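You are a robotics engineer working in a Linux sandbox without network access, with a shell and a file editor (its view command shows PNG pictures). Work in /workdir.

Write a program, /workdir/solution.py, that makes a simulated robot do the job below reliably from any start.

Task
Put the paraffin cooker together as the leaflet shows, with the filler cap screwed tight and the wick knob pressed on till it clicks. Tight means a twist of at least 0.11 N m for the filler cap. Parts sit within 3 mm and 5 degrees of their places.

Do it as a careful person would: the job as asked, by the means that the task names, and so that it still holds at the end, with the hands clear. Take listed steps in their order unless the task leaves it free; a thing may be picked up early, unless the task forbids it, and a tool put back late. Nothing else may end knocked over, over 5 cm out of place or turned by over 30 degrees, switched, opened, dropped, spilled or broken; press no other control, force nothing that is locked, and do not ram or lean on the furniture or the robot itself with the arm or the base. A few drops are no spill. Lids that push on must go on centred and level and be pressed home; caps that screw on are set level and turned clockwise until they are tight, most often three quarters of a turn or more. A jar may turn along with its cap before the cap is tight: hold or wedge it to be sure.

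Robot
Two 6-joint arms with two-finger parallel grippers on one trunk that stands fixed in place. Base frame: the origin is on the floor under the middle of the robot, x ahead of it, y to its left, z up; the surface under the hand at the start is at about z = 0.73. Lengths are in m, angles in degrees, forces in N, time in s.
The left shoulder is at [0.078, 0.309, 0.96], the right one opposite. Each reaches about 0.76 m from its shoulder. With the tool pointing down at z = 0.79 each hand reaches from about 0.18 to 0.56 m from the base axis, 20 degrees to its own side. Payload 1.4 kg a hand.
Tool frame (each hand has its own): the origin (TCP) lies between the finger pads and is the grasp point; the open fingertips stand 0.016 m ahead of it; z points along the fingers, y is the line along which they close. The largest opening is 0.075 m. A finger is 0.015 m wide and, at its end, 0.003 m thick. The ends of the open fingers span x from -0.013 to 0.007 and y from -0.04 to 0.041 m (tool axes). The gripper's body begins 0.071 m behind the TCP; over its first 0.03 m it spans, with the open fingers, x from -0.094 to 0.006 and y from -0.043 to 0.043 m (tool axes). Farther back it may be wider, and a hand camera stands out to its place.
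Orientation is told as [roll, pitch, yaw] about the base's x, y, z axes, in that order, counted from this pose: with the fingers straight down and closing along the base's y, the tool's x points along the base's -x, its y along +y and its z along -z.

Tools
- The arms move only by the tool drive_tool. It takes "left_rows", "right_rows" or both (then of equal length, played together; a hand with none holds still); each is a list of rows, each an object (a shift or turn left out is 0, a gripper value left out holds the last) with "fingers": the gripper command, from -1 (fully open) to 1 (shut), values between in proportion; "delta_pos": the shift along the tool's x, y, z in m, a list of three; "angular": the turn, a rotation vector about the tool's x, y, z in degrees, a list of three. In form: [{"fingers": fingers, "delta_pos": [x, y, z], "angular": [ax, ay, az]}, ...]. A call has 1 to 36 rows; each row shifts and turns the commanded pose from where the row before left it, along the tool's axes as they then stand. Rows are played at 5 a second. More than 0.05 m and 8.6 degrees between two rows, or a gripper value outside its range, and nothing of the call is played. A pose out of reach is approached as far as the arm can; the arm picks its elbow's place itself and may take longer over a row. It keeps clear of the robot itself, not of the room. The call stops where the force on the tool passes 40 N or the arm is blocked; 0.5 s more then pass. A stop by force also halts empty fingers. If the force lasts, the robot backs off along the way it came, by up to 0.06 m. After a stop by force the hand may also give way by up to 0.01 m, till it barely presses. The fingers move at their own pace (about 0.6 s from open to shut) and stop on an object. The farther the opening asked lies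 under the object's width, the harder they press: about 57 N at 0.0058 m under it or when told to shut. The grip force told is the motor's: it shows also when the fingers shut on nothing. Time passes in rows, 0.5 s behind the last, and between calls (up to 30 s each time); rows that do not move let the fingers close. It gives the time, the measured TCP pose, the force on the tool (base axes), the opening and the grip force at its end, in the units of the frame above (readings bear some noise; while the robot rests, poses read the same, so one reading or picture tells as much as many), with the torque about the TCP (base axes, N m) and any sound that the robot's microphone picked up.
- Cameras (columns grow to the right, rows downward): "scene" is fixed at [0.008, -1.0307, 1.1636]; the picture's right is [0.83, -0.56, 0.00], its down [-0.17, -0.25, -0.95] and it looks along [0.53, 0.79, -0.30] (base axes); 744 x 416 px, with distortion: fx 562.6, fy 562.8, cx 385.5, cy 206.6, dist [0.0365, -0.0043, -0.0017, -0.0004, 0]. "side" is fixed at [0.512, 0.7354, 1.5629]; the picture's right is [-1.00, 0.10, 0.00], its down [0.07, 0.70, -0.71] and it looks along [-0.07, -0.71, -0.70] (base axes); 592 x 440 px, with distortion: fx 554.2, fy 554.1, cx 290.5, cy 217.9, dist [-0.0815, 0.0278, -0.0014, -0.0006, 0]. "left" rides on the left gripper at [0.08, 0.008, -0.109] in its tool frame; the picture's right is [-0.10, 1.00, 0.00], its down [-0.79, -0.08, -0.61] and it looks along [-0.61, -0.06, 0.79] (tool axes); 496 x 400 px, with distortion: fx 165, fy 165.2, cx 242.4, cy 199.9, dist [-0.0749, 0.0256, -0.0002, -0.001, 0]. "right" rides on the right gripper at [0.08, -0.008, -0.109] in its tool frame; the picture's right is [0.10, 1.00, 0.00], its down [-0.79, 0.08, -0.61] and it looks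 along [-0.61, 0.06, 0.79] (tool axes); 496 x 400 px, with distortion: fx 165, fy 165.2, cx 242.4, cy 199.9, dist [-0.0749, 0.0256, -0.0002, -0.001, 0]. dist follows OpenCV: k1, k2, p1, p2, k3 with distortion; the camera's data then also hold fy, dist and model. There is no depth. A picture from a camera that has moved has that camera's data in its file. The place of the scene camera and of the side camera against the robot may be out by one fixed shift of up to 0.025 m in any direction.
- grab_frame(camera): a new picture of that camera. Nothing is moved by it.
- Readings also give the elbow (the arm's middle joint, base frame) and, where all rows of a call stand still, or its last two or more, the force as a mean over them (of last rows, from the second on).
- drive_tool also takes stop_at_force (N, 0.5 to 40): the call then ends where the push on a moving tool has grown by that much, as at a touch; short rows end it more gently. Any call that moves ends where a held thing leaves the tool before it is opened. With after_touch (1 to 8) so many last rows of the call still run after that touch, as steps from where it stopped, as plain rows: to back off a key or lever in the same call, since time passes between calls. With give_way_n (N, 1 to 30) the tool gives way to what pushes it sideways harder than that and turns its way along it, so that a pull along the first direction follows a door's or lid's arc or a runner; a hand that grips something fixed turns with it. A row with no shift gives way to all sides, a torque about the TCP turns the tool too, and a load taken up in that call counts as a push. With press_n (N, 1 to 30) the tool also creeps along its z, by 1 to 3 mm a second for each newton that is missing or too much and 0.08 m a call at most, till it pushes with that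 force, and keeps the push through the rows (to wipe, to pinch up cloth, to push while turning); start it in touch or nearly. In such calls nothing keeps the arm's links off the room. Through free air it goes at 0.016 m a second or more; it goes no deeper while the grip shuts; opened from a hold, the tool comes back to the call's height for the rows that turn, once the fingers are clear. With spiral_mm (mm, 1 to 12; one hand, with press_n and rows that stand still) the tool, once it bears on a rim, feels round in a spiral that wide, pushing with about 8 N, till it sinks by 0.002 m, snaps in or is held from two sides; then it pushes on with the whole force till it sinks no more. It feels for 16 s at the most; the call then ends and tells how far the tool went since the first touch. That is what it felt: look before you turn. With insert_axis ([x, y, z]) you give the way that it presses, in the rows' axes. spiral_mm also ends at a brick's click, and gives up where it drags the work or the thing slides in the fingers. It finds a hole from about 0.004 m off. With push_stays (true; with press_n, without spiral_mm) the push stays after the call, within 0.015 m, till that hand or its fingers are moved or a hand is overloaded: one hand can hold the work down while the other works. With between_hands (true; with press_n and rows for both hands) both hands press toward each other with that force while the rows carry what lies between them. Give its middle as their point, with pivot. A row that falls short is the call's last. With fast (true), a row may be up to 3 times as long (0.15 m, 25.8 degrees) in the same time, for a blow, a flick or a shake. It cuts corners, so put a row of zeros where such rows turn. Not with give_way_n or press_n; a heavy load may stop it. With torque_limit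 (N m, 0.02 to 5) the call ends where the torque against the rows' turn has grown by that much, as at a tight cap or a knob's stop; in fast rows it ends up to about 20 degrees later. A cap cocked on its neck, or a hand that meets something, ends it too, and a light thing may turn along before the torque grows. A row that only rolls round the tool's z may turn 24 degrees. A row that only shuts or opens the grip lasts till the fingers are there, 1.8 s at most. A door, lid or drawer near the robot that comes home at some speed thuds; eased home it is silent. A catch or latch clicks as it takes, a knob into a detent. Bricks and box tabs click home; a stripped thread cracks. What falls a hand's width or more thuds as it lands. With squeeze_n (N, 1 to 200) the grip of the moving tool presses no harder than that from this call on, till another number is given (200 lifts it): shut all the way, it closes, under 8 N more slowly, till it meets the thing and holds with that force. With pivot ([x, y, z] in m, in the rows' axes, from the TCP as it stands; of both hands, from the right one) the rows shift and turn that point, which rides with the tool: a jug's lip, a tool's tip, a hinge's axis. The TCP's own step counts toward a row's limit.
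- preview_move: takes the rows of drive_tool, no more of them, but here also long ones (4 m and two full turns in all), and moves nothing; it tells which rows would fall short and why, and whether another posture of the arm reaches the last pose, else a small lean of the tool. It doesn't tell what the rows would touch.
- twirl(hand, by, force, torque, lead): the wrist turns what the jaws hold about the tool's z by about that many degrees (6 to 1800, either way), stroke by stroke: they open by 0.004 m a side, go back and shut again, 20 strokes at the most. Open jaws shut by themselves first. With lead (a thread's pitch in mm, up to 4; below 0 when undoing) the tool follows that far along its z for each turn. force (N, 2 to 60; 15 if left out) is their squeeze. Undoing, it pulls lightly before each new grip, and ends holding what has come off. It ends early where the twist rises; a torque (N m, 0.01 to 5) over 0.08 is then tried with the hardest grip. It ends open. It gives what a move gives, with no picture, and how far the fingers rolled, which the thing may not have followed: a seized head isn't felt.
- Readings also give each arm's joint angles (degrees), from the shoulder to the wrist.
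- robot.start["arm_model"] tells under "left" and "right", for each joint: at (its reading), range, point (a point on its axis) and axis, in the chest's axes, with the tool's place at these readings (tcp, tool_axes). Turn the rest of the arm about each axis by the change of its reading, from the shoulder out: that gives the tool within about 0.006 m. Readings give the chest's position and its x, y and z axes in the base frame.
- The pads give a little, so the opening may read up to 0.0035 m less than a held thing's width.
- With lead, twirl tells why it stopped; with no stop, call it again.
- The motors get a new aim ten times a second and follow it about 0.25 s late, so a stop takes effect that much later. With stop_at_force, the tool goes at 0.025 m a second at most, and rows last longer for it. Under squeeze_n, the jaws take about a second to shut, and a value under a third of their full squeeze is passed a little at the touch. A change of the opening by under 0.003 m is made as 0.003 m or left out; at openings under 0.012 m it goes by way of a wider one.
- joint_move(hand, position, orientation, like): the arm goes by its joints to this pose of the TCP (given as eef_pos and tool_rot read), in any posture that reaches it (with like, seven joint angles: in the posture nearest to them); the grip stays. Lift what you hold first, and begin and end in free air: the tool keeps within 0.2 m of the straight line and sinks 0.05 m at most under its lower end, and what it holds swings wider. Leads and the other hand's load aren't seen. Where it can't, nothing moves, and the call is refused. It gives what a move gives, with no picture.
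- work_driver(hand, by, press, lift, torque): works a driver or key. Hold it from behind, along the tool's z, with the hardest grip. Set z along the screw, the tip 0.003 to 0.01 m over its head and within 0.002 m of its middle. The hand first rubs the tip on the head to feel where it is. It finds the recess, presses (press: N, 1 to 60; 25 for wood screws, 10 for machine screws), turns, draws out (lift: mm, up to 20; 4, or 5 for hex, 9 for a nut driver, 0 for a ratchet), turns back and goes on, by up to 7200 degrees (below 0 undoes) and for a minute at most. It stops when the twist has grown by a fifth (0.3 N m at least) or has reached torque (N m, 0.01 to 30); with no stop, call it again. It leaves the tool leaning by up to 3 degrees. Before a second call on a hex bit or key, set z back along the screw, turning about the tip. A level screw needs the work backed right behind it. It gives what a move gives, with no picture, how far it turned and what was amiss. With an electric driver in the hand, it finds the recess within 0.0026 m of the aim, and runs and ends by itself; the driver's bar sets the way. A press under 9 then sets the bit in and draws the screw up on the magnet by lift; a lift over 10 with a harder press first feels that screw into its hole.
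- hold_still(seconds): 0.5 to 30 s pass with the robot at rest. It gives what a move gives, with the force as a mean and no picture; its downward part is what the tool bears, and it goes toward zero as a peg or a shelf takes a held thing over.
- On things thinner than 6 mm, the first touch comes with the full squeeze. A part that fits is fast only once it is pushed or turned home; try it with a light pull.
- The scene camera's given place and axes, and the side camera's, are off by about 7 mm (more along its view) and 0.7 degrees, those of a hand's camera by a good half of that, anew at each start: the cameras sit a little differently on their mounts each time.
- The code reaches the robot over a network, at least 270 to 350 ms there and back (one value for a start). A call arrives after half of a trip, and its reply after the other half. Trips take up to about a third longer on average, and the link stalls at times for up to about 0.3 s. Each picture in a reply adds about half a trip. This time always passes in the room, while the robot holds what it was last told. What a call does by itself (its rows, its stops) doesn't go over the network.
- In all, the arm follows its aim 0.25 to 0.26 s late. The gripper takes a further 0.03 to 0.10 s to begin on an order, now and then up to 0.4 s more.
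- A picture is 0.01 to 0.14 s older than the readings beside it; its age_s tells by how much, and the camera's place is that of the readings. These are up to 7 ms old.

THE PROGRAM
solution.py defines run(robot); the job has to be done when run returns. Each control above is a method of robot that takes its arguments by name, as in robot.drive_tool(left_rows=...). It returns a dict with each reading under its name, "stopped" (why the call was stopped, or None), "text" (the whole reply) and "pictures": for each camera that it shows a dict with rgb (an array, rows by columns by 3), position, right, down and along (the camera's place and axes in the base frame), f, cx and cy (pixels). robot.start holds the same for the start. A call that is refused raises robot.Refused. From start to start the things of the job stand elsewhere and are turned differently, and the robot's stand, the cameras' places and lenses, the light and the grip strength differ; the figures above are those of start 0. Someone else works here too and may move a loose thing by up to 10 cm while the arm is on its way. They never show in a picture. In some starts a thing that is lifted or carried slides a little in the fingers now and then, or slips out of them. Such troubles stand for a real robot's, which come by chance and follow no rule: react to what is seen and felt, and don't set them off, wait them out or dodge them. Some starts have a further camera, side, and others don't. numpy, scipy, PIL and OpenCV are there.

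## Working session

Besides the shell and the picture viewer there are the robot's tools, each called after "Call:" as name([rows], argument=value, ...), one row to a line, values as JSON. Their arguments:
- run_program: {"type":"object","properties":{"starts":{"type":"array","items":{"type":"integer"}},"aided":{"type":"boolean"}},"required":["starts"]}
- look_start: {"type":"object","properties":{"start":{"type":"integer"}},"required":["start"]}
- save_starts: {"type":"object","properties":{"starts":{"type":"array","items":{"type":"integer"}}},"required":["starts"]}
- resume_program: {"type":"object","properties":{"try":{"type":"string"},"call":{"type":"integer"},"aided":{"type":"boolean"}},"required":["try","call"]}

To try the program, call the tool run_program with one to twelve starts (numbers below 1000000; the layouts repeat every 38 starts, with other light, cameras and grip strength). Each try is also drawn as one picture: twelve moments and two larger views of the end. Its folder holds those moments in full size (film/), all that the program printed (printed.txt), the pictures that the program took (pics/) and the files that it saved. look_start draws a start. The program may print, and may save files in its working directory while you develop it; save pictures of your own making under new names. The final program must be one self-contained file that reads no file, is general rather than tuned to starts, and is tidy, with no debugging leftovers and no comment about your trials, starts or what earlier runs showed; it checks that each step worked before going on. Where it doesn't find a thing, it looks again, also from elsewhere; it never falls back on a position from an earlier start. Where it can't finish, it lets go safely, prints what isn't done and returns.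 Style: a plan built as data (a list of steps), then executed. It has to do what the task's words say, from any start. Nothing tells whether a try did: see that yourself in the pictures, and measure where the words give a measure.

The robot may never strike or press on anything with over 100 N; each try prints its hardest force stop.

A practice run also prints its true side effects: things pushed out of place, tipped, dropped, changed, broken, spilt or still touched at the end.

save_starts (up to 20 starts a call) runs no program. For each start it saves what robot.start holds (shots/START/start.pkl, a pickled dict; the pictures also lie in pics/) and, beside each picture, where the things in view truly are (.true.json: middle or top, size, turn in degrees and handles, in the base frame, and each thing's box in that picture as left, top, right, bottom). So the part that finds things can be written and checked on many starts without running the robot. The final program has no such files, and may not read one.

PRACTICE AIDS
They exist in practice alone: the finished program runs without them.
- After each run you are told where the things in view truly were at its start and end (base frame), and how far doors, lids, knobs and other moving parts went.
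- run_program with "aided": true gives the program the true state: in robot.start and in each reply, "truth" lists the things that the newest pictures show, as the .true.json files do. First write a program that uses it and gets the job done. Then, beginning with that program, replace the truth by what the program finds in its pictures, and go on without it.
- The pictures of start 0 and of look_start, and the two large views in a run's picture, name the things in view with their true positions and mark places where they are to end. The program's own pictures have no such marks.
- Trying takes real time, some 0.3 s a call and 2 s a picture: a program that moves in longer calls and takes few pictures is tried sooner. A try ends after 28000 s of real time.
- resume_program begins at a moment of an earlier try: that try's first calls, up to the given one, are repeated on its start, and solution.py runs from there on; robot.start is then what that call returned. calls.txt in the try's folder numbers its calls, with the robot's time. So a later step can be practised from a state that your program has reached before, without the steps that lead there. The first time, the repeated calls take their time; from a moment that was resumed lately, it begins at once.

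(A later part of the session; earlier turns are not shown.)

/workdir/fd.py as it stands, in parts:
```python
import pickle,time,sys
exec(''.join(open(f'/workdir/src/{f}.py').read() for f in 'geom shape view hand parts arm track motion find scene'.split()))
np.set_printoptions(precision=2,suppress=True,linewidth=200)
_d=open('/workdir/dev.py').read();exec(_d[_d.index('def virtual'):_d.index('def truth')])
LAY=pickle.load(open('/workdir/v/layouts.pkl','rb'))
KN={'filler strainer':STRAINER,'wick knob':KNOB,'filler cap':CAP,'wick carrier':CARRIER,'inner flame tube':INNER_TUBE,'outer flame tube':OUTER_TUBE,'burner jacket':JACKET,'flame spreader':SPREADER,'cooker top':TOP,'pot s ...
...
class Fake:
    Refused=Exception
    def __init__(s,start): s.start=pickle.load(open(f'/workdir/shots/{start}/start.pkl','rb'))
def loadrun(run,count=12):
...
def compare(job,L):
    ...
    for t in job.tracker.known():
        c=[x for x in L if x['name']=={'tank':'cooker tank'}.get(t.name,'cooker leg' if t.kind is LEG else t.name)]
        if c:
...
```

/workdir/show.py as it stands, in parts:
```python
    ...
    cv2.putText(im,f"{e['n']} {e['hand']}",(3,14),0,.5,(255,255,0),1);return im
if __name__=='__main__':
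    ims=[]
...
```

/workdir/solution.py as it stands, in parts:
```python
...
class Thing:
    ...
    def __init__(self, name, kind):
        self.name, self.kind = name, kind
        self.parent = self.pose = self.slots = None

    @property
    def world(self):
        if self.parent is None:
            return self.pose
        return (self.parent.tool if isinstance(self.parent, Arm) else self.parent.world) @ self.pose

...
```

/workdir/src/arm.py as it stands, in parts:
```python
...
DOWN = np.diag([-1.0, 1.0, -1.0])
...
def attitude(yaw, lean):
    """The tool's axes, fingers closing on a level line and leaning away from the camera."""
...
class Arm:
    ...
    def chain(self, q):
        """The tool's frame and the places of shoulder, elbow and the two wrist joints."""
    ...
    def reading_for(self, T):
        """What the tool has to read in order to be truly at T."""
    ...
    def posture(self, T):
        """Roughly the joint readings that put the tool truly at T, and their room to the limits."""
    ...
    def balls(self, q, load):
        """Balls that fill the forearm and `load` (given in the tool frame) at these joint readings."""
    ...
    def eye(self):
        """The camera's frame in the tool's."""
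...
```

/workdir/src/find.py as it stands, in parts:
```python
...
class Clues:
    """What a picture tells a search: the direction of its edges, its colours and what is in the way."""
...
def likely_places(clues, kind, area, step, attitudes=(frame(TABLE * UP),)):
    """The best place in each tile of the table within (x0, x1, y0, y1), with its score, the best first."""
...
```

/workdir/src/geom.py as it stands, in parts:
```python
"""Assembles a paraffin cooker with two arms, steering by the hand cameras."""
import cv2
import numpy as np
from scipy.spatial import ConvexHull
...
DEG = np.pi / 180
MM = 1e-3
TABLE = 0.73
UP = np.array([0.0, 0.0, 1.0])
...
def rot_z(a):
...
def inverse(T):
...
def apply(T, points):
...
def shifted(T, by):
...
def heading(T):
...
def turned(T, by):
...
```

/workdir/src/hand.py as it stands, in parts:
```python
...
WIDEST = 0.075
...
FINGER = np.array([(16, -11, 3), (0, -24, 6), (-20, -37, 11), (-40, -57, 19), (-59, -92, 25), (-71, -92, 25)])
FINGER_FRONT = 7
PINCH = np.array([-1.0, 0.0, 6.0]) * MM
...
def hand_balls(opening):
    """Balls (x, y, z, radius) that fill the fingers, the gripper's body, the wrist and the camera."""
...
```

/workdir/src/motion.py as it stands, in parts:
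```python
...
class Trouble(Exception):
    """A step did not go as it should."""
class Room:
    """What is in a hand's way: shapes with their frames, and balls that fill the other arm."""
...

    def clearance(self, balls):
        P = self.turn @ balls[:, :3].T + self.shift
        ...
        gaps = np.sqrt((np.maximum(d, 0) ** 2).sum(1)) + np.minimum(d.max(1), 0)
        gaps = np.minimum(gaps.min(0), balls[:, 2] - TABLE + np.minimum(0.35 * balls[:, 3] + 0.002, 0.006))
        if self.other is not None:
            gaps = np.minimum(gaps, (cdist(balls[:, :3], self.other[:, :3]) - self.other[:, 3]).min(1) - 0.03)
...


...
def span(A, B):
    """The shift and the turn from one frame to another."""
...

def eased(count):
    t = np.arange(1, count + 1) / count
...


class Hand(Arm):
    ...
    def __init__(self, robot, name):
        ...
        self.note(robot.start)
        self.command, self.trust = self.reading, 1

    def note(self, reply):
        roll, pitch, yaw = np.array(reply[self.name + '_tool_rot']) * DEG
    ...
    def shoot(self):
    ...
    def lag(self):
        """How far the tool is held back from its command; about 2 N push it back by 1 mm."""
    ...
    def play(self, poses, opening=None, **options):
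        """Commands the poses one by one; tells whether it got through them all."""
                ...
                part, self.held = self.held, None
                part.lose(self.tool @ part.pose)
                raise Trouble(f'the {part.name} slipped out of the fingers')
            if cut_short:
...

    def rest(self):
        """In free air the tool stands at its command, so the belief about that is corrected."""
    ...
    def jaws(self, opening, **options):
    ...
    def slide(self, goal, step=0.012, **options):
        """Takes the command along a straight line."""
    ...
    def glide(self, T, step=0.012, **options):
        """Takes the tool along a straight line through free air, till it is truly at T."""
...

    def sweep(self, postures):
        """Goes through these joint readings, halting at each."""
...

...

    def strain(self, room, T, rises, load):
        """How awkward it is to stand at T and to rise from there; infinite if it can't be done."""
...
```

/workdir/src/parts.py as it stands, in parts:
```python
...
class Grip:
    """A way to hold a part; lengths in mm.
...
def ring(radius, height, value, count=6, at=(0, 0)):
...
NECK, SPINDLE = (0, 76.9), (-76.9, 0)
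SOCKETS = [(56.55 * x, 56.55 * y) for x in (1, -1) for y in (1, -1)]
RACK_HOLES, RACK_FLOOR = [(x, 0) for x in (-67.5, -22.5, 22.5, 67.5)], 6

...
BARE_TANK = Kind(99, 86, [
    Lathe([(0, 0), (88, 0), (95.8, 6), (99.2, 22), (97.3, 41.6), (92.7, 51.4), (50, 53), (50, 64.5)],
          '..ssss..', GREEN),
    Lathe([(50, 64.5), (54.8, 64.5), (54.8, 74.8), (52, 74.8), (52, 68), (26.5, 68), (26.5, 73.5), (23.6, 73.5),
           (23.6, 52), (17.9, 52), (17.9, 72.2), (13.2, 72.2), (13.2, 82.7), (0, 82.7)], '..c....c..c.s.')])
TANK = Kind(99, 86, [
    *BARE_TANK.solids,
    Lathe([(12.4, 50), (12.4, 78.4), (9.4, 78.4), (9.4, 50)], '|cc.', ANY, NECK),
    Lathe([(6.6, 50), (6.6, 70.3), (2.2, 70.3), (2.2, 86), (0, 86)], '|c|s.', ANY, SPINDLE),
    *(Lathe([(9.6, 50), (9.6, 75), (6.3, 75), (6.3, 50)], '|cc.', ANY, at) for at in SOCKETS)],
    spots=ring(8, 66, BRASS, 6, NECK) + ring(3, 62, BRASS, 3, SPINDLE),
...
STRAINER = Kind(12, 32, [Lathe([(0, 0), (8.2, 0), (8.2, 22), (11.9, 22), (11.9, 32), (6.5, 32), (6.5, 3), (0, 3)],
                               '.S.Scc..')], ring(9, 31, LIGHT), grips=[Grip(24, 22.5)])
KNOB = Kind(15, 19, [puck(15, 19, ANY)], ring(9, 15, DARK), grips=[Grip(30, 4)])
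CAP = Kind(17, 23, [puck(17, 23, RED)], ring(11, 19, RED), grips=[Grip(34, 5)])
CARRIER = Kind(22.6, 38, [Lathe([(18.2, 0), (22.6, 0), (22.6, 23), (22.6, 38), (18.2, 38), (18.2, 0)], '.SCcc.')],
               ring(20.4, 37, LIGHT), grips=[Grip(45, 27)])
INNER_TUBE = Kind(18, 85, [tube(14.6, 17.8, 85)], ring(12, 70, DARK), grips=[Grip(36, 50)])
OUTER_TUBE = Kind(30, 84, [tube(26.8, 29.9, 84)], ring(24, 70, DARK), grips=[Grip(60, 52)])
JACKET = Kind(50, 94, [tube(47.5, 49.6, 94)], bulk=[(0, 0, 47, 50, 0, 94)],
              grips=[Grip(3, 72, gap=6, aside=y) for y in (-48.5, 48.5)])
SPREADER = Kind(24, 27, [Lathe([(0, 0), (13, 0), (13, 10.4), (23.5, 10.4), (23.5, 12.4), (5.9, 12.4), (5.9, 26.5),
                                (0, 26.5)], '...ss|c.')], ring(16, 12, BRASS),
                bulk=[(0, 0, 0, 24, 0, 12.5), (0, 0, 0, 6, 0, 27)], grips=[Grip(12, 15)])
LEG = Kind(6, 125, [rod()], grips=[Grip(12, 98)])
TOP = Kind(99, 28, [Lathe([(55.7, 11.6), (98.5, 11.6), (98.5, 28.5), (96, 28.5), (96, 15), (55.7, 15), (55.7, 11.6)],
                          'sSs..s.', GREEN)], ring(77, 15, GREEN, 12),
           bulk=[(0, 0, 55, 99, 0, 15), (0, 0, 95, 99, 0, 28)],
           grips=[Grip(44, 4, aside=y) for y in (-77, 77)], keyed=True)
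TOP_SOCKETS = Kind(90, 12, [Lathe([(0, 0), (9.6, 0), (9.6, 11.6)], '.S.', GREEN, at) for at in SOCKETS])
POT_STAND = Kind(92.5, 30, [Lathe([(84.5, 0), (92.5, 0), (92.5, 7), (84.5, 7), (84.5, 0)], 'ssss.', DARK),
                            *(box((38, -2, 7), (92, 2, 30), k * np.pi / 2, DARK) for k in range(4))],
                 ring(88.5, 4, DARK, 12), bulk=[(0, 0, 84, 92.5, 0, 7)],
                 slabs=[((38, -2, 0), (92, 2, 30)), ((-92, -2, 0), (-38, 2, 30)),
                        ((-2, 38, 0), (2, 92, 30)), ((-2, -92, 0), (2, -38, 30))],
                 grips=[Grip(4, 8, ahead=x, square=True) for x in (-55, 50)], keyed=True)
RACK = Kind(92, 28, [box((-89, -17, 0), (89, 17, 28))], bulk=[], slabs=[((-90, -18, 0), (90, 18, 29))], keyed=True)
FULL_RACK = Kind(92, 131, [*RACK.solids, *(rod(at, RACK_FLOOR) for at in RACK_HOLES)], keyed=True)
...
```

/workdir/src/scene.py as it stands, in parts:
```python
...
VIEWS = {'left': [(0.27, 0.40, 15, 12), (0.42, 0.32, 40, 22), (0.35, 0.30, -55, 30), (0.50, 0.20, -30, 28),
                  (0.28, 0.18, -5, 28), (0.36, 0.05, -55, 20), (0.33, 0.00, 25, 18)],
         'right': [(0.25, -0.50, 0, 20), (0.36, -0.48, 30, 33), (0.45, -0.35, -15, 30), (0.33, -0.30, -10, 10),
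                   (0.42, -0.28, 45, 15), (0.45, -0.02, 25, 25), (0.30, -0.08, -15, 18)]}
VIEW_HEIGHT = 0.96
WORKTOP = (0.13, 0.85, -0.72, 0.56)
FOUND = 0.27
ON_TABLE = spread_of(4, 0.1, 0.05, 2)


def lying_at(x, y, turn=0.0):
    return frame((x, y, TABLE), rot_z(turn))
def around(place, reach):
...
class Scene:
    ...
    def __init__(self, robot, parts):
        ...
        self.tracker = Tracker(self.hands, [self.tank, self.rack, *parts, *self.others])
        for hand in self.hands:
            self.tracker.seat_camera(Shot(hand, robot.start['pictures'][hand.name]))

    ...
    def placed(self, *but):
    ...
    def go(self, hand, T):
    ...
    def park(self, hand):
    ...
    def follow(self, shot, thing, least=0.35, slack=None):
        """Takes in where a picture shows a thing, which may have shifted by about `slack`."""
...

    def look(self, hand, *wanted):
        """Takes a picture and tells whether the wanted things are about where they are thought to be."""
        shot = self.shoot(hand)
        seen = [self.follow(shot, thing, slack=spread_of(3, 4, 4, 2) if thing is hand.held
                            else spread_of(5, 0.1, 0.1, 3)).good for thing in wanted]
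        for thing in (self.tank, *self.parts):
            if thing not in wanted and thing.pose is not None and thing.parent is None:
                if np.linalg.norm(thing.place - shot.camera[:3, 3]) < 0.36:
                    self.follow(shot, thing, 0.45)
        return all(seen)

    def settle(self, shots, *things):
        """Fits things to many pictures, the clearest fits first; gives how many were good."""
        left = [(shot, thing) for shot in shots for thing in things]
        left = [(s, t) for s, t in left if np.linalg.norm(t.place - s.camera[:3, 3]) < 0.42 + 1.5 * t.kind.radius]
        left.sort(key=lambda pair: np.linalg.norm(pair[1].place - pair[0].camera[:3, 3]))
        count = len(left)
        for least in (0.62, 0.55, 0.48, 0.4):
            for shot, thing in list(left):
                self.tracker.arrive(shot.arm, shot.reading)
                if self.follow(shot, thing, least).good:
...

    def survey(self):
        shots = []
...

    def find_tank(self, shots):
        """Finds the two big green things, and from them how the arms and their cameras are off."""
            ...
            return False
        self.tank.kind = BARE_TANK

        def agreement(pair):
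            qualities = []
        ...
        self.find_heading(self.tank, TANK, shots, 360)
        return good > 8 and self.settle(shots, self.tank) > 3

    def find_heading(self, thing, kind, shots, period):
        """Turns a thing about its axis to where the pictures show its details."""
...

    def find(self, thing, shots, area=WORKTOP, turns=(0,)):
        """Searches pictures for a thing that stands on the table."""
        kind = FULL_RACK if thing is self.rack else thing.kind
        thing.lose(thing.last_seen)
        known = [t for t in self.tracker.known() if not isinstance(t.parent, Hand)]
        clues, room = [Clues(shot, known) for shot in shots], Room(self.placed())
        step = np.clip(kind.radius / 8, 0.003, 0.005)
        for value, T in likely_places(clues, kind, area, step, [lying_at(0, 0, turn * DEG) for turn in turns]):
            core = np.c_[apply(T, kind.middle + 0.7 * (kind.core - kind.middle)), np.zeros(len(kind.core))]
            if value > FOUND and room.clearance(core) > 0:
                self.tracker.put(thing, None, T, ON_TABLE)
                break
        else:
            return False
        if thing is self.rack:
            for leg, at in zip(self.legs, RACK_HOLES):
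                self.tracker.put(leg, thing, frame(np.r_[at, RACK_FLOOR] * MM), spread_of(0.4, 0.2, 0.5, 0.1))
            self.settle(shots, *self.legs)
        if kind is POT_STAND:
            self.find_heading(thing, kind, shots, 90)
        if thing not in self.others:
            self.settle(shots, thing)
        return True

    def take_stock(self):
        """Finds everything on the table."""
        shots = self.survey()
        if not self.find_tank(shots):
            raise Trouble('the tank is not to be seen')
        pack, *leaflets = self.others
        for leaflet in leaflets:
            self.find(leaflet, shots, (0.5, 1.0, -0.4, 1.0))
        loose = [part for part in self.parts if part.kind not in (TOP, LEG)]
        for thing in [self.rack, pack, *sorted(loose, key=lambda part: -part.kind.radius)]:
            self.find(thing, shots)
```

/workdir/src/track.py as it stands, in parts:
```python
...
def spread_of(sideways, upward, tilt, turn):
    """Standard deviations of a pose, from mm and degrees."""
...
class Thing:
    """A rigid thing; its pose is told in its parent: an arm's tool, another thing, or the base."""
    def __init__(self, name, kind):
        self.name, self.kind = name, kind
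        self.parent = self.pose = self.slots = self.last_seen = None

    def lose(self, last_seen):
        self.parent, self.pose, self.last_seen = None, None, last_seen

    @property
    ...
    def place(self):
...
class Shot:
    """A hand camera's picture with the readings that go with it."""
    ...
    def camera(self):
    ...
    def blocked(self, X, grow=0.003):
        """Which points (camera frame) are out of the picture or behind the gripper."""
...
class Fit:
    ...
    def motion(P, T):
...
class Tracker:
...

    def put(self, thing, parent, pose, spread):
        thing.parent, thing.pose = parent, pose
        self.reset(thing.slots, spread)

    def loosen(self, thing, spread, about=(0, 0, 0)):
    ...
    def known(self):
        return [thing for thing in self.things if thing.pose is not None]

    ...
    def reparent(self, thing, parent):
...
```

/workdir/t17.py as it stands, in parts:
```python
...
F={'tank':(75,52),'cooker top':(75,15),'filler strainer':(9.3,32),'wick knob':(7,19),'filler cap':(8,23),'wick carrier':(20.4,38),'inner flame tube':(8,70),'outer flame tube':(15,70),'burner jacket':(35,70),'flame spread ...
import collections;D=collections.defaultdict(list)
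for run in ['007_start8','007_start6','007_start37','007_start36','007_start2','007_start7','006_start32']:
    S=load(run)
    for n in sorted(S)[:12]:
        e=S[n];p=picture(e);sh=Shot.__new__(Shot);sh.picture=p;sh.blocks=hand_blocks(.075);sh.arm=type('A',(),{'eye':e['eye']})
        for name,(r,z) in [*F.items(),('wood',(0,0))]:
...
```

View /workdir/v/a.png

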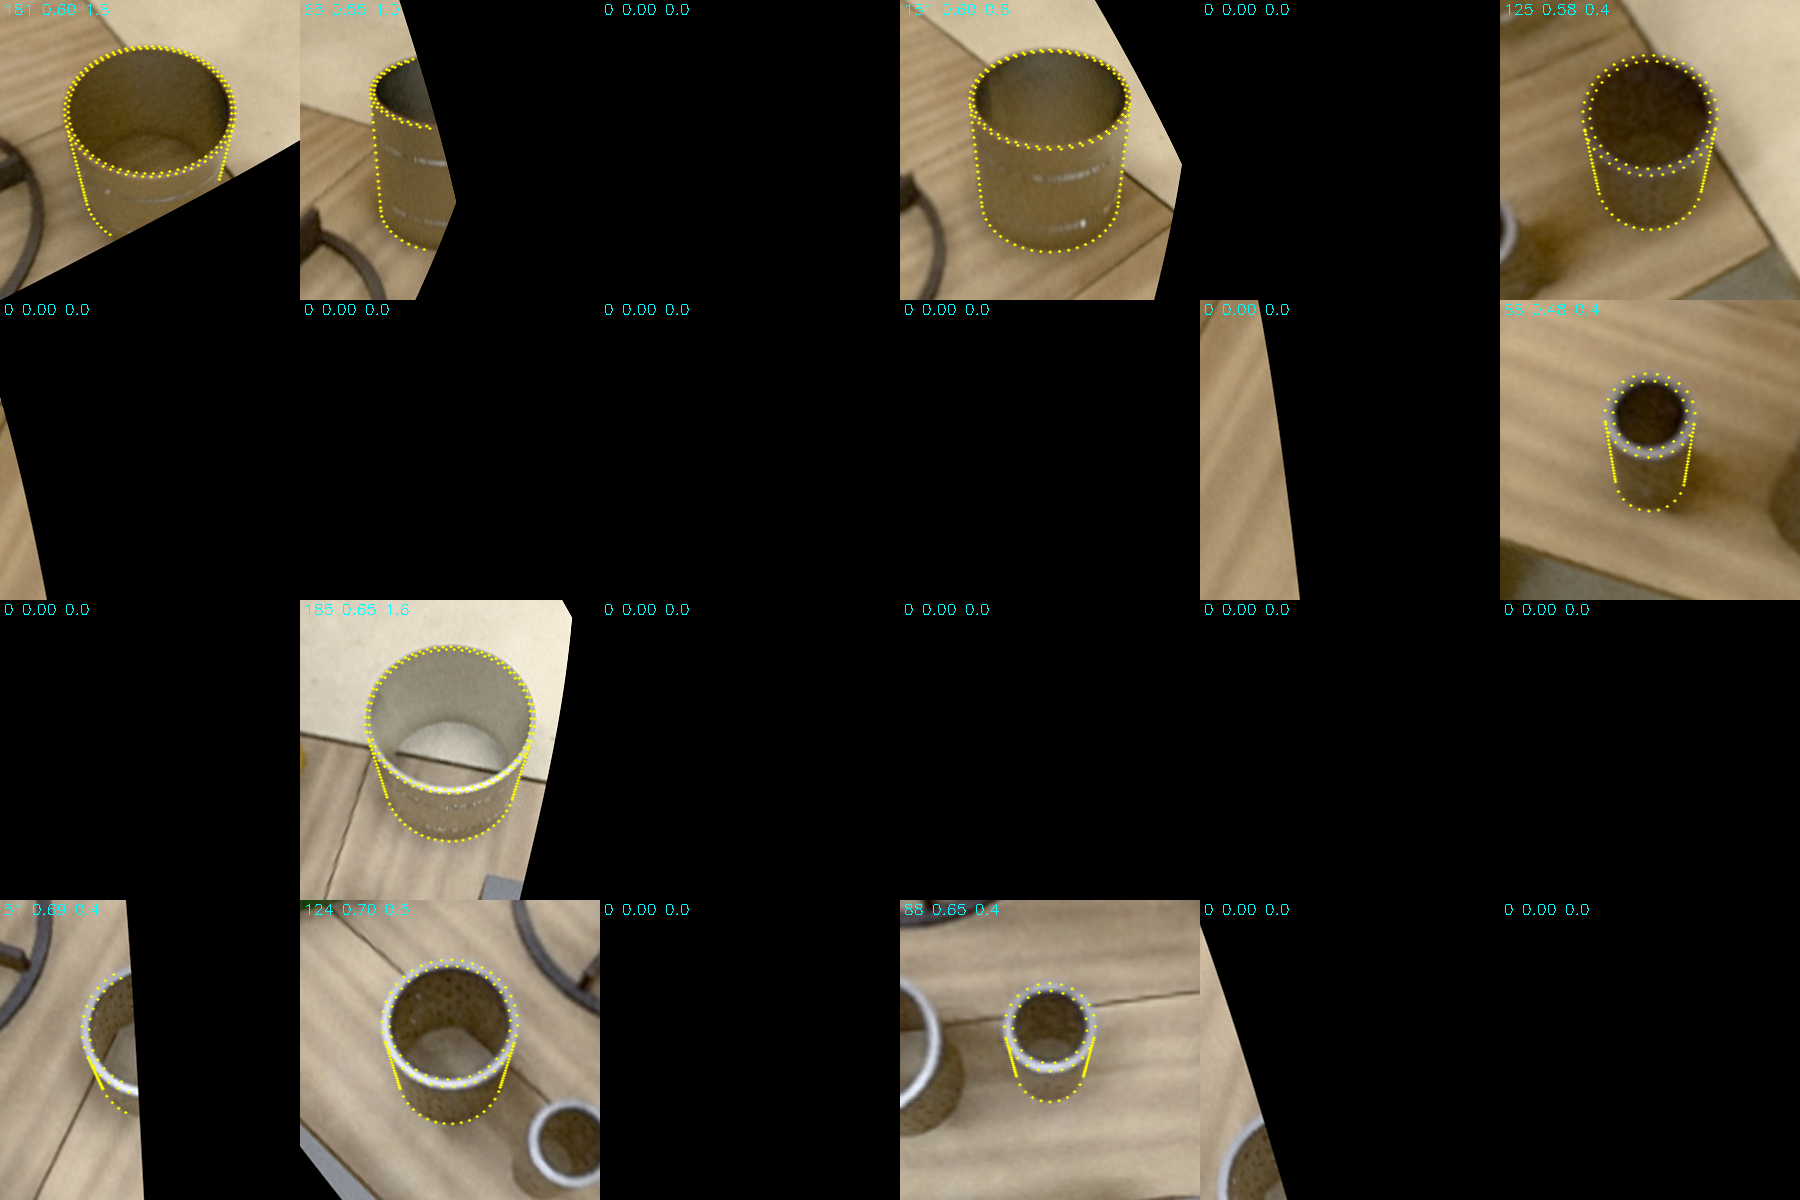

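```bash
cd /workdir; python3 - <<'E'
p='src/track.py';s=open(p).read()
s=s.replace('''        self.parent = self.pose = self.slots = self.last_seen = None

    def lose(self, last_seen):
        self.parent, self.pose, self.last_seen = None, None, last_seen
''','''        self.parent = self.pose = self.slots = None
        self.lost = True

    def lose(self):
        """From now on the pose only tells where the thing was last."""
        self.parent, self.pose, self.lost = None, self.world, True
''')
s=s.replace("        thing.parent, thing.pose = parent, pose\n        self.reset","        thing.parent, thing.pose, thing.lost = parent, pose, False\n        self.reset")
s=s.replace("if thing.pose is not None]","if not thing.lost]")
open(p,'w').write(s)
p='src/motion.py';s=open(p).read()
s=s.replace('''                part.lose(self.tool @ part.pose)
''','''                part.lose()
''')
a=s.index('    def strain(')
s=s[:a]+'''    def strain(self, room, poses, load, margin=2.0):
        """How awkward these poses are; infinite if they lack `margin` in degrees to a limit or mm to the room."""
        postures = []
        for T in poses:
            postures.append(self.posture(T))
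            if postures[-1][1] < margin * DEG:
                return np.inf
        reach = min(r for _, r in postures) / DEG
        gap = min(room.clearance(self.balls(q, load)) for q, _ in postures) / MM
        if gap < margin:
            return np.inf
        q = postures[0][0]
        return 8 / max(reach, 0.5) + 10 / np.clip(gap, 0.5, 25) + 0.3 * q[4] ** 2 + 0.15 * q[5] ** 2


'''
s=s.replace('''def eased(count):''','''def rising(T, by):
    return T, shifted(T, by * UP)


def eased(count):''')
s=s.replace('''        self.command, self.trust = self.reading, 1
''','''        self.command, self.trust = self.reading, 1
        self.first_shot = Shot(self, robot.start['pictures'][name])
''')
open(p,'w').write(s)

p='src/scene.py';s=open(p).read()
s=s.replace("Shot(hand, robot.start['pictures'][hand.name])","hand.first_shot")
s=s.replace('''        for hand in self.hands:
            self.tracker.seat_camera''','''        self.trusted, self.table = set(), None
        for hand in self.hands:
            self.tracker.seat_camera''')
s=s.replace("def lying_at","def on_table").replace("lying_at","on_table")
a=s.index('    def look(');b=s.index('    def settle(')
s=s[:a]+'''    def look(self, hand, *wanted):
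        """Takes a picture; the wanted things have to be about where they are thought to be."""
        shot, gone = self.shoot(hand), []
        for thing in wanted:
            fit = self.follow(shot, thing, slack=SLID if thing is hand.held else NUDGED)
            if not fit.good and fit.count >= 15 and thing is not hand.held:
                gone.append(thing)
        for thing in (self.tank, *self.parts):
            if thing not in wanted and not thing.lost and thing.parent is None:
                if np.linalg.norm(thing.place - shot.camera[:3, 3]) < 0.36:
                    fit = self.follow(shot, thing, 0.45)
                    if fit.count >= 25 and fit.quality < 0.2 and thing not in self.trusted:
                        gone.append(thing)
        for thing in gone:
            (self.rack if thing.parent is self.rack else thing).lose()
        if gone:
            raise Moved(f'the {gone[0].name} is not where it was')
        return shot

'''+s[b:]
s=s.replace("ON_TABLE = spread_of(4, 0.1, 0.05, 2)\n",'''ON_TABLE, NUDGED, SLID = spread_of(4, 0.1, 0.05, 2), spread_of(4, 0.1, 0.1, 3), spread_of(3, 4, 4, 2)


class Moved(Trouble):
    """A thing has to be looked for."""
''')
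a=s.index('    def survey(');b=s.index('    def find_tank(')
s=s[:a]+'''    def views(self, offset=(0, 0, 0)):
        """The views that a free hand can take, shifted by x, y and a turn in degrees."""
        found = []
        for hand in self.hands:
            room = self.room(hand, parked=True)
            for x, y, yaw, lean in VIEWS[hand.name] if hand.held is None else ():
                for z in VIEW_HEIGHTS:
                    T = frame((x + offset[0], y + offset[1], z), attitude((yaw + offset[2]) * DEG, lean * DEG))
                    q, reach = hand.posture(T)
                    if reach > 0 and room.clearance(hand.balls(q, hand.load)) > 0.015:
                        found.append((hand, T))
                        break
        return found

    def survey(self, views):
        shots = []
        for hand, T in views:
            self.park(self.other(hand))
            if hand.opening < WIDEST - 0.005:
                hand.jaws(WIDEST)
            self.go(hand, T)
            shots.append(self.shoot(hand))
        return shots

'''+s[b:]
s=s.replace("VIEW_HEIGHT = 0.96","VIEW_HEIGHTS = (0.96, 1.0)\nOTHER_VIEWS = [(0.06, 0.05, -20), (-0.03, -0.06, 20)]")
a=s.index('    def find(')
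s=s[:a]+'''    def find(self, thing, shots, area=WORKTOP, turns=(0,)):
        """Searches pictures for a thing that stands on the table."""
        kind = {RACK: FULL_RACK, TANK: BARE_TANK}.get(thing.kind, thing.kind)
        known = [t for t in self.tracker.known() if t.parent is not thing and not isinstance(t.parent, Hand)]
        clues, room = [Clues(shot, known) for shot in shots], Room([(t.world, t.kind) for t in known])
        step = np.clip(kind.radius / 8, 0.003, 0.005)
        for value, T in likely_places(clues, kind, area, step, [on_table(0, 0, turn * DEG) for turn in turns]):
            if value > FOUND and room.clearance(np.c_[apply(T, kind.core), np.zeros(len(kind.core))]) > 0:
                self.tracker.put(thing, None, T, ON_TABLE)
                break
        else:
            return False
        if thing.kind in (TANK, POT_STAND):
            self.find_heading(thing, thing.kind, shots, 360 if thing is self.tank else 90)
        if thing is self.rack:
            for leg, at in zip(self.legs, RACK_HOLES):
                if leg.pose is None:
                    self.tracker.put(leg, thing, frame(np.r_[at, RACK_FLOOR] * MM), spread_of(0.4, 0.2, 0.5, 0.1))
            self.settle(shots, *(leg for leg in self.legs if leg.parent is thing))
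        if thing not in self.others:
            self.settle(shots, thing)
        return True

    def look_for(self, thing):
        """Looks for a thing near where it was last, then all over the table from other places."""
        turns = range(-80, 91, 10) if thing is self.rack else (0,)
        if thing.pose is not None:
            last = np.r_[thing.place[:2], TABLE]

            def clearness(view):
                X = apply(inverse(view[1] @ view[0].eye), last + np.array(ring(0.08, 0, 0, 8))[:, :3])
                return (~view[0].first_shot.blocked(X) / (X * X).sum(1)).sum()

            views = sorted(self.views(), key=clearness)[-3:]
            shots = self.survey(sorted(views, key=lambda view: view[0].side))
            if self.find(thing, shots, around(last, 0.16), turns):
                if np.linalg.norm(thing.place - last) < 0.005:
                    self.trusted.add(thing)
                return
        for offset in OTHER_VIEWS:
            if self.find(thing, self.survey(self.views(offset)), WORKTOP, turns):
                return
        raise Trouble(f'the {thing.name} is not to be found')

    def take_stock(self):
        """Finds everything on the table."""
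        shots = []
        for offset in [(0, 0, 0), *OTHER_VIEWS]:
            shots += self.survey(self.views(offset))
            if self.find_tank(shots):
                break
        else:
            raise Trouble('the tank is not to be found')
        pack, *leaflets = self.others
        for leaflet in leaflets:
            self.find(leaflet, shots, (0.5, 1.0, -0.4, 1.0))
        loose = [part for part in self.parts if part.kind not in (TOP, LEG)]
        for thing in [self.rack, pack, *sorted(loose, key=lambda part: -part.kind.radius)]:
            self.find(thing, shots)
        self.find_lost()
        self.table = ConvexHull([thing.place[:2] for thing in (self.tank, *self.parts)]).equations

    def find_lost(self):
        for thing in (self.tank, self.rack, *self.parts):
            if thing.lost:
                self.look_for(thing)


'''
s=s.replace('''        self.tank.kind = BARE_TANK

''','''        self.tank.kind, before = BARE_TANK, self.tracker.state()

''').replace('''        return good > 8 and self.settle(shots, self.tank) > 3
''','''        if good > 8 and self.settle(shots, self.tank) > 3:
            return True
        self.tracker.restore(before)
        return False
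''')
open(p,'w').write(s)
p='src/track.py';s=open(p).read()
s=s.replace('''    def put(self''','''    def state(self):
        return (self.cov.copy(), [arm.errors.copy() for arm in self.arms],
                [(thing.parent, thing.pose, thing.lost) for thing in self.things])

    def restore(self, state):
        self.cov = state[0].copy()
        for arm, errors in zip(self.arms, state[1]):
            arm.errors = errors.copy()
        for thing, known in zip(self.things, state[2]):
            thing.parent, thing.pose, thing.lost = known

    def put(self''')
open(p,'w').write(s)
E
cat > src/work.py <<'E'
# --------------------------------------------------------------------------- handling parts

LEANS = np.array([0, 10, 20, 28, 35, 42, 48, 54, 62, 70]) * DEG
YAWS = np.arange(24) * 15 * DEG
HOVER = 0.012


class Seat:
    """A place for a part on the thing `base`, or on the table; in mm.

    The part's foot clears everything at `over`, meets the seat's rim at `mouth` and ends at `floor`.
    """

    def __init__(self, base, at, over=0, mouth=0, floor=0):
        self.base, self.at = base, np.array([*at, 0]) * MM
        self.over, self.mouth, self.floor = over * MM, mouth * MM, floor * MM
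        self.rise = self.over + HOVER - self.floor

    def frame(self, height):
        return (on_table(0, 0) if self.base is None else self.base.world) @ frame(self.at + height * UP)

    def height(self, part):
        return apply(inverse(self.frame(0)), part.place)[2]


class Way:
    """Which hand takes a part, and how."""

    def __init__(self, cost, hand, grip, lean, yaw):
        self.cost, self.hand, self.grip, self.lean, self.yaw = cost, hand, grip, lean, yaw

    def tool(self, part):
        return self.grip.tool(part.place, self.yaw + (heading(part.world) if part.kind.keyed else 0), self.lean)


def fingertips_on(point, yaw, lean, roll=0.0):
    """The tool's frame that sets the shut fingers' lowest edge on a point."""
    R = attitude(yaw, lean) @ rot_z(roll)
    corners = np.array([(x, y, 16) for x in (FINGER[0, 1], FINGER_FRONT) for y in (-3, 3)]) * MM @ R.T
    return frame(point - corners[corners[:, 2] < corners[:, 2].min() + MM].mean(0), R)


class Handling(Scene):
    """Taking parts and setting them down."""

    # ----- choosing

    def ways(self, part, seat, start=None):
        """The ways of taking a part, from `start` if that is given, to a seat; the easiest first."""
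        kind, found = part.kind, []
        for hand in self.hands:
            room = self.room(hand, part, parked=True)
            for grip in kind.grips:
                yaws, load = YAWS[::6] if grip.square else YAWS, hand_balls(grip.opening)
                for lean in LEANS:
                    def strains(T, rise):
                        turn = heading(T) if kind.keyed else 0
                        return np.array([hand.strain(room, rising(grip.tool(T[:3, 3], turn + yaw, lean), rise), load)
                                         for yaw in yaws])

                    total = strains(part.world if start is None else start, self.headroom(part, grip))
                    if np.isfinite(total).any():
                        setting = strains(seat.frame(seat.floor), seat.rise)
                        total += np.resize(setting.reshape(-1, len(yaws) // 4 if kind.keyed else 1).min(0), len(yaws))
                        found.append(Way(total.min() + 1.5 * (lean - 0.15) ** 2, hand, grip, lean,
                                         yaws[total.argmin()]))
        return sorted((way for way in found if np.isfinite(way.cost)), key=lambda way: way.cost)

    @staticmethod
    def headroom(part, grip):
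        """How far the hand rises for its fingers to be over a part."""
        return part.kind.height - grip.tip + HOVER

    def free_seats(self, part, near):
        """Where a part can stand for a while, the nearest to a point first."""
        if part.kind is LEG:
            seats = [Seat(self.rack, at, 31, 28, RACK_FLOOR) for at in RACK_HOLES]
            seats += [Seat(self.tank, at, *IN_SOCKET) for at in SOCKETS]
            seats = [seat for seat in seats if not self.is_taken(seat, part)]
        else:
            room, seats = Room(self.placed(part)), []
            for x, y in np.mgrid[WORKTOP[0]:WORKTOP[1]:0.03, WORKTOP[2]:WORKTOP[3]:0.03].reshape(2, -1).T:
                if (self.table @ (x, y, 1)).max() < 0 and self.has_room(room, part, on_table(x, y), 0.025):
                    seats.append(Seat(None, (x / MM, y / MM)))
        return sorted(seats, key=lambda seat: np.linalg.norm(seat.frame(0)[:2, 3] - near[:2]))

    def is_taken(self, seat, but=None):
        return any(leg is not but and leg.parent is seat.base and np.linalg.norm((leg.pose[:3, 3] - seat.at)[:2]) < 0.01
                   for leg in self.legs)

    @staticmethod
    def has_room(room, part, T, gap):
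        """Whether a part standing at T keeps this far from everything else."""
        outline = np.array(ring(part.kind.radius, 0.012, gap, 16) + ring(0.6 * part.kind.radius, 0.012, gap))
        return room.clearance(np.c_[apply(T, outline[:, :3]), outline[:, 3]], table=False) > 0

    # ----- taking

    def take(self, part, way):
        hand, grip = way.hand, way.grip
        self.park(self.other(hand))
        hand.jaws(grip.opening)
        self.go(hand, shifted(way.tool(part), self.headroom(part, grip) * UP))
        self.look(hand, part)
        hand.glide(shifted(way.tool(part), self.headroom(part, grip) * UP))
        if not hand.lower(way.tool(part)):
            raise Trouble(f'the fingers met something on the way down to the {part.name}')
        self.look(hand, part)
        hand.glide(way.tool(part))
        hand.jaws(0.0)
        if not grip.holds(hand.opening):
            hand.jaws(grip.opening)
            self.tracker.loosen(part, NUDGED)
            raise Trouble(f'the fingers missed the {part.name}')
        lift = HOVER + (0 if part.parent is None else 0.025)
        self.tracker.reparent(part, hand)
        hand.held, hand.grip = part, grip
        self.centre_in_hand(hand, spread_of(0.4, 0.3, 0.7, 0.7))
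        hand.glide(shifted(hand.tool, lift * UP), step=0.005)

    def centre_in_hand(self, hand, spread):
        """The held part may have shifted, but the fingers keep it in their middle."""
        part = hand.held
        back = inverse(part.pose)
        pinch, across = apply(back, PINCH), back[:3, 1]
        self.tracker.loosen(part, spread, pinch)
        self.tracker.cov[part.slots, part.slots][:3, :3] += np.outer(across, across) * 0.002 ** 2
        axis = pinch[2] * UP
        off = apply(part.pose, axis)[1] + hand.grip.offset[1]
        self.tracker.constrain(part, [np.r_[across, np.cross(axis, across)]], [-off], [0.0005])

    # ----- setting down

    def aim_at(self, hand, seat):
        """A function that gives the tool's frame for each height of the held part over a seat."""
        def aim(turn):
            return lambda height: turned(seat.frame(height), turn) @ inverse(hand.held.pose)

        room, load = self.room(hand, parked=True), hand_balls(hand.grip.release)
        aims = [aim(turn) for turn in (YAWS[::6] if hand.held.kind.keyed and seat.base else YAWS)]
        strains = [hand.strain(room, rising(aim(seat.floor), seat.rise), load, 0) for aim in aims]
        if not np.isfinite(min(strains)):
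            raise Trouble(f'the {hand.name} hand cannot bring the {hand.held.name} there')
        return aims[np.argmin(strains)]

    def set_down(self, hand, seat):
        part = hand.held
        watched = [thing for thing in (seat.base, part) if thing is not None]
        self.park(self.other(hand))
        self.go(hand, self.aim_at(hand, seat)(seat.over + HOVER))
        self.tracker.loosen(part, spread_of(0.3, 0.3, 0.4, 0.2))
        self.look(hand, *watched)
        if part.kind is TOP and seat.base:
            self.find_sockets(hand, seat)
        aim = self.aim_at(hand, seat)
        if span(hand.tool, aim(seat.over + HOVER))[1] > 10 * DEG:
            self.go(hand, aim(seat.over + HOVER))
        hand.glide(aim(seat.over + HOVER))
        hand.heard = ''
        for attempt in range(3):
            hand.lower(aim(seat.mouth + 0.005))
            self.look(hand, *watched)
            hand.slide(hand.reading_for(aim(seat.mouth + 0.003)), 0.002)
            hand.touch_down(aim(seat.floor - 0.005))
            if seat.height(part) > seat.floor + 0.003 and attempt:
                hand.feel_round()
                hand.touch_down(shifted(hand.tool, (seat.floor - 0.005 - seat.height(part)) * UP))
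            if seat.base is not None:
                self.tracker.loosen(seat.base, spread_of(0.7, 0, 0, 0.5))
            if seat.height(part) < seat.floor + 0.003:
                return self.let_go(hand, seat)
            hand.glide(shifted(hand.tool, max(seat.mouth + 0.006 - seat.height(part), 0.004) * UP), step=0.004)
            self.centre_in_hand(hand, spread_of(1.5, 1.5, 1.5, 1))
        hand.glide(aim(seat.over + HOVER), step=0.005)
        raise Trouble(f'the {part.name} does not go into its place')

    def let_go(self, hand, seat):
        part, grip = hand.held, hand.grip
        hand.slide(hand.reading)
        hand.jaws(grip.release)
        hand.held = None
        if seat.base is None:
            self.tracker.put(part, None, on_table(*part.place[:2], heading(part.world)), ON_TABLE)
        else:
            turn = heading(inverse(seat.base.world) @ part.world)
            self.tracker.put(part, seat.base, frame(seat.at + seat.floor * UP, rot_z(turn)), spread_of(0.5, 0.7, 0.5, 1))
        hand.glide(shifted(hand.tool, (self.headroom(part, grip) + 0.003) * UP), step=0.006)

    def find_sockets(self, hand, seat):
        """The other hand looks under the held top to see how its sockets stand."""
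        part, other = hand.held, self.other(hand)
        other.jaws(WIDEST)
        for _ in range(3):
            room, views = self.room(other), []
            for far, bearing, aside, lean in itertools.product((0.21, 0.25, 0.3), YAWS, (-0.6, 0, 0.6), (62, 72)):
                R = attitude(bearing + aside, lean * DEG)
                T = frame(part.place - far * rot_z(bearing)[:, 0] + 0.002 * UP - R @ other.eye[:3, 3], R)
                views.append((other.strain(room, [T], other.load, 8) + 8 * far + 0.5 * abs(aside), T))
            cost, T = min(views, key=lambda view: view[0])
            if not np.isfinite(cost):
                raise Trouble('there is no place from which to look under the top')
            self.go(other, T)
            shot = self.look(other, self.tank, part)
            if self.find_heading(part, TOP_SOCKETS, [shot], 90) > 0.2:
                part.kind = TOP_SOCKETS
                good = self.follow(shot, part).good
                part.kind = TOP
                if good:
                    return self.park(other)
        raise Trouble("the top's sockets are not to be seen")

    # ----- going by stages

    def bring_nearer(self, part, seat):
        """Moves a part to where it can be taken to its seat from."""
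        middle = (part.place + seat.frame(0)[:3, 3]) / 2
        for stage in self.free_seats(part, middle * [0.8, 1, 1])[:12]:
            first = self.ways(part, stage)
            if not first:
                continue
            if self.ways(part, seat, stage.frame(stage.floor)):
                self.take(part, first[0])
                return self.set_down(first[0].hand, stage)
        if part.kind not in (KNOB, CAP):
            raise Trouble(f'the {part.name} is out of reach')
        self.drag(part, seat)

    def drag(self, part, seat):
        """Draws a squat part over the table with the fingertips."""
        things, load = Room(self.placed(part)), hand_balls(0)
        rooms = {hand: self.room(hand, part, parked=True) for hand in self.hands}
        options = list(itertools.product(self.hands, YAWS, LEANS[3:], np.array([-90, 0, 90]) * DEG))

        def strain(option, foot):
            hand, *angles = option
            return hand.strain(rooms[hand], rising(fingertips_on(foot + part.kind.height * UP, *angles), 0.02), load, 3)

        options = sorted((option for option in options if np.isfinite(strain(option, part.place))),
                         key=lambda option: strain(option, part.place))
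        found = []
        for far, bearing in itertools.product((0.04, 0.06, 0.08, 0.11), YAWS[::2]):
            path = part.place + np.linspace(0, far, 5)[1:, None] * rot_z(bearing)[:, 0]
            if all(self.has_room(things, part, frame(foot), 0.008) for foot in path):
                option = next((o for o in options if all(np.isfinite(strain(o, foot)) for foot in path)), None)
                ways = option and self.ways(part, seat, frame(path[-1]))
                if ways:
                    found.append((ways[0].cost + strain(option, part.place) + 30 * far, option, path[-1]))
        if not found:
            raise Trouble(f'the {part.name} is out of reach')
        _, (hand, *angles), end = min(found, key=lambda entry: entry[0])
        self.park(self.other(hand))
        self.go(hand, fingertips_on(part.place + (part.kind.height + 0.02) * UP, *angles))
        self.look(hand, part)
        hand.jaws(0.0)
        top = part.place + part.kind.height * UP
        hand.glide(fingertips_on(top + 0.005 * UP, *angles))
        hand.touch_down(fingertips_on(top - 0.005 * UP, *angles), 5)
        hand.slide(shifted(hand.command, -0.002 * UP))
        hand.slide(shifted(hand.command, (end - part.place) * [1, 1, 0]), 0.004)
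        self.tracker.put(part, None, on_table(*end[:2]), 2 * ON_TABLE)
        hand.glide(shifted(hand.tool, 0.02 * UP), step=0.004)
        hand.jaws(WIDEST)
        self.look(hand, part)


E
cat > src/job.py <<'E'
# --------------------------------------------------------------------------- the job

class Step:
    """What to do with which part. `heights` are a seat's over, mouth and floor on the tank, in mm."""

    def __init__(self, action, name, kind=None, places=(), heights=()):
        self.action, self.name, self.kind, self.places, self.heights = action, name, kind, places, heights


MIDDLE = [(0, 0)]
PLAN = [
    Step('put in', 'filler strainer', STRAINER, [NECK], (79, 78.4, 56)),
    Step('put in', 'wick knob', KNOB, [SPINDLE], (86, 86, 72)),
    Step('click', 'wick knob'),
    Step('put in', 'filler cap', CAP, [NECK], (89, 88, 74.5)),
    Step('screw', 'filler cap'),
    Step('put in', 'wick carrier', CARRIER, MIDDLE, (83, 74, 50)),
    Step('put in', 'inner flame tube', INNER_TUBE, MIDDLE, (90, 88, 72)),
    Step('put in', 'outer flame tube', OUTER_TUBE, MIDDLE, (158, 74, 66)),
    Step('put in', 'burner jacket', JACKET, MIDDLE, (158, 75, 66)),
    Step('put in', 'flame spreader', SPREADER, MIDDLE, (161, 157, 147)),
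    *(Step('put in', f'leg {number}', LEG, SOCKETS, IN_SOCKET) for number in (1, 2, 3, 4)),
    Step('put in', 'cooker top', TOP, MIDDLE, (177, 175, 163)),
    Step('put in', 'pot stand', POT_STAND, MIDDLE, (194, 192, 178)),
]
ATTEMPTS = 6
TIGHT = 0.18
SOCKET_GRIP, CAP_GRIP = Grip(19, 59, gap=7), Grip(34, 81.5, gap=6)


class Job(Handling):
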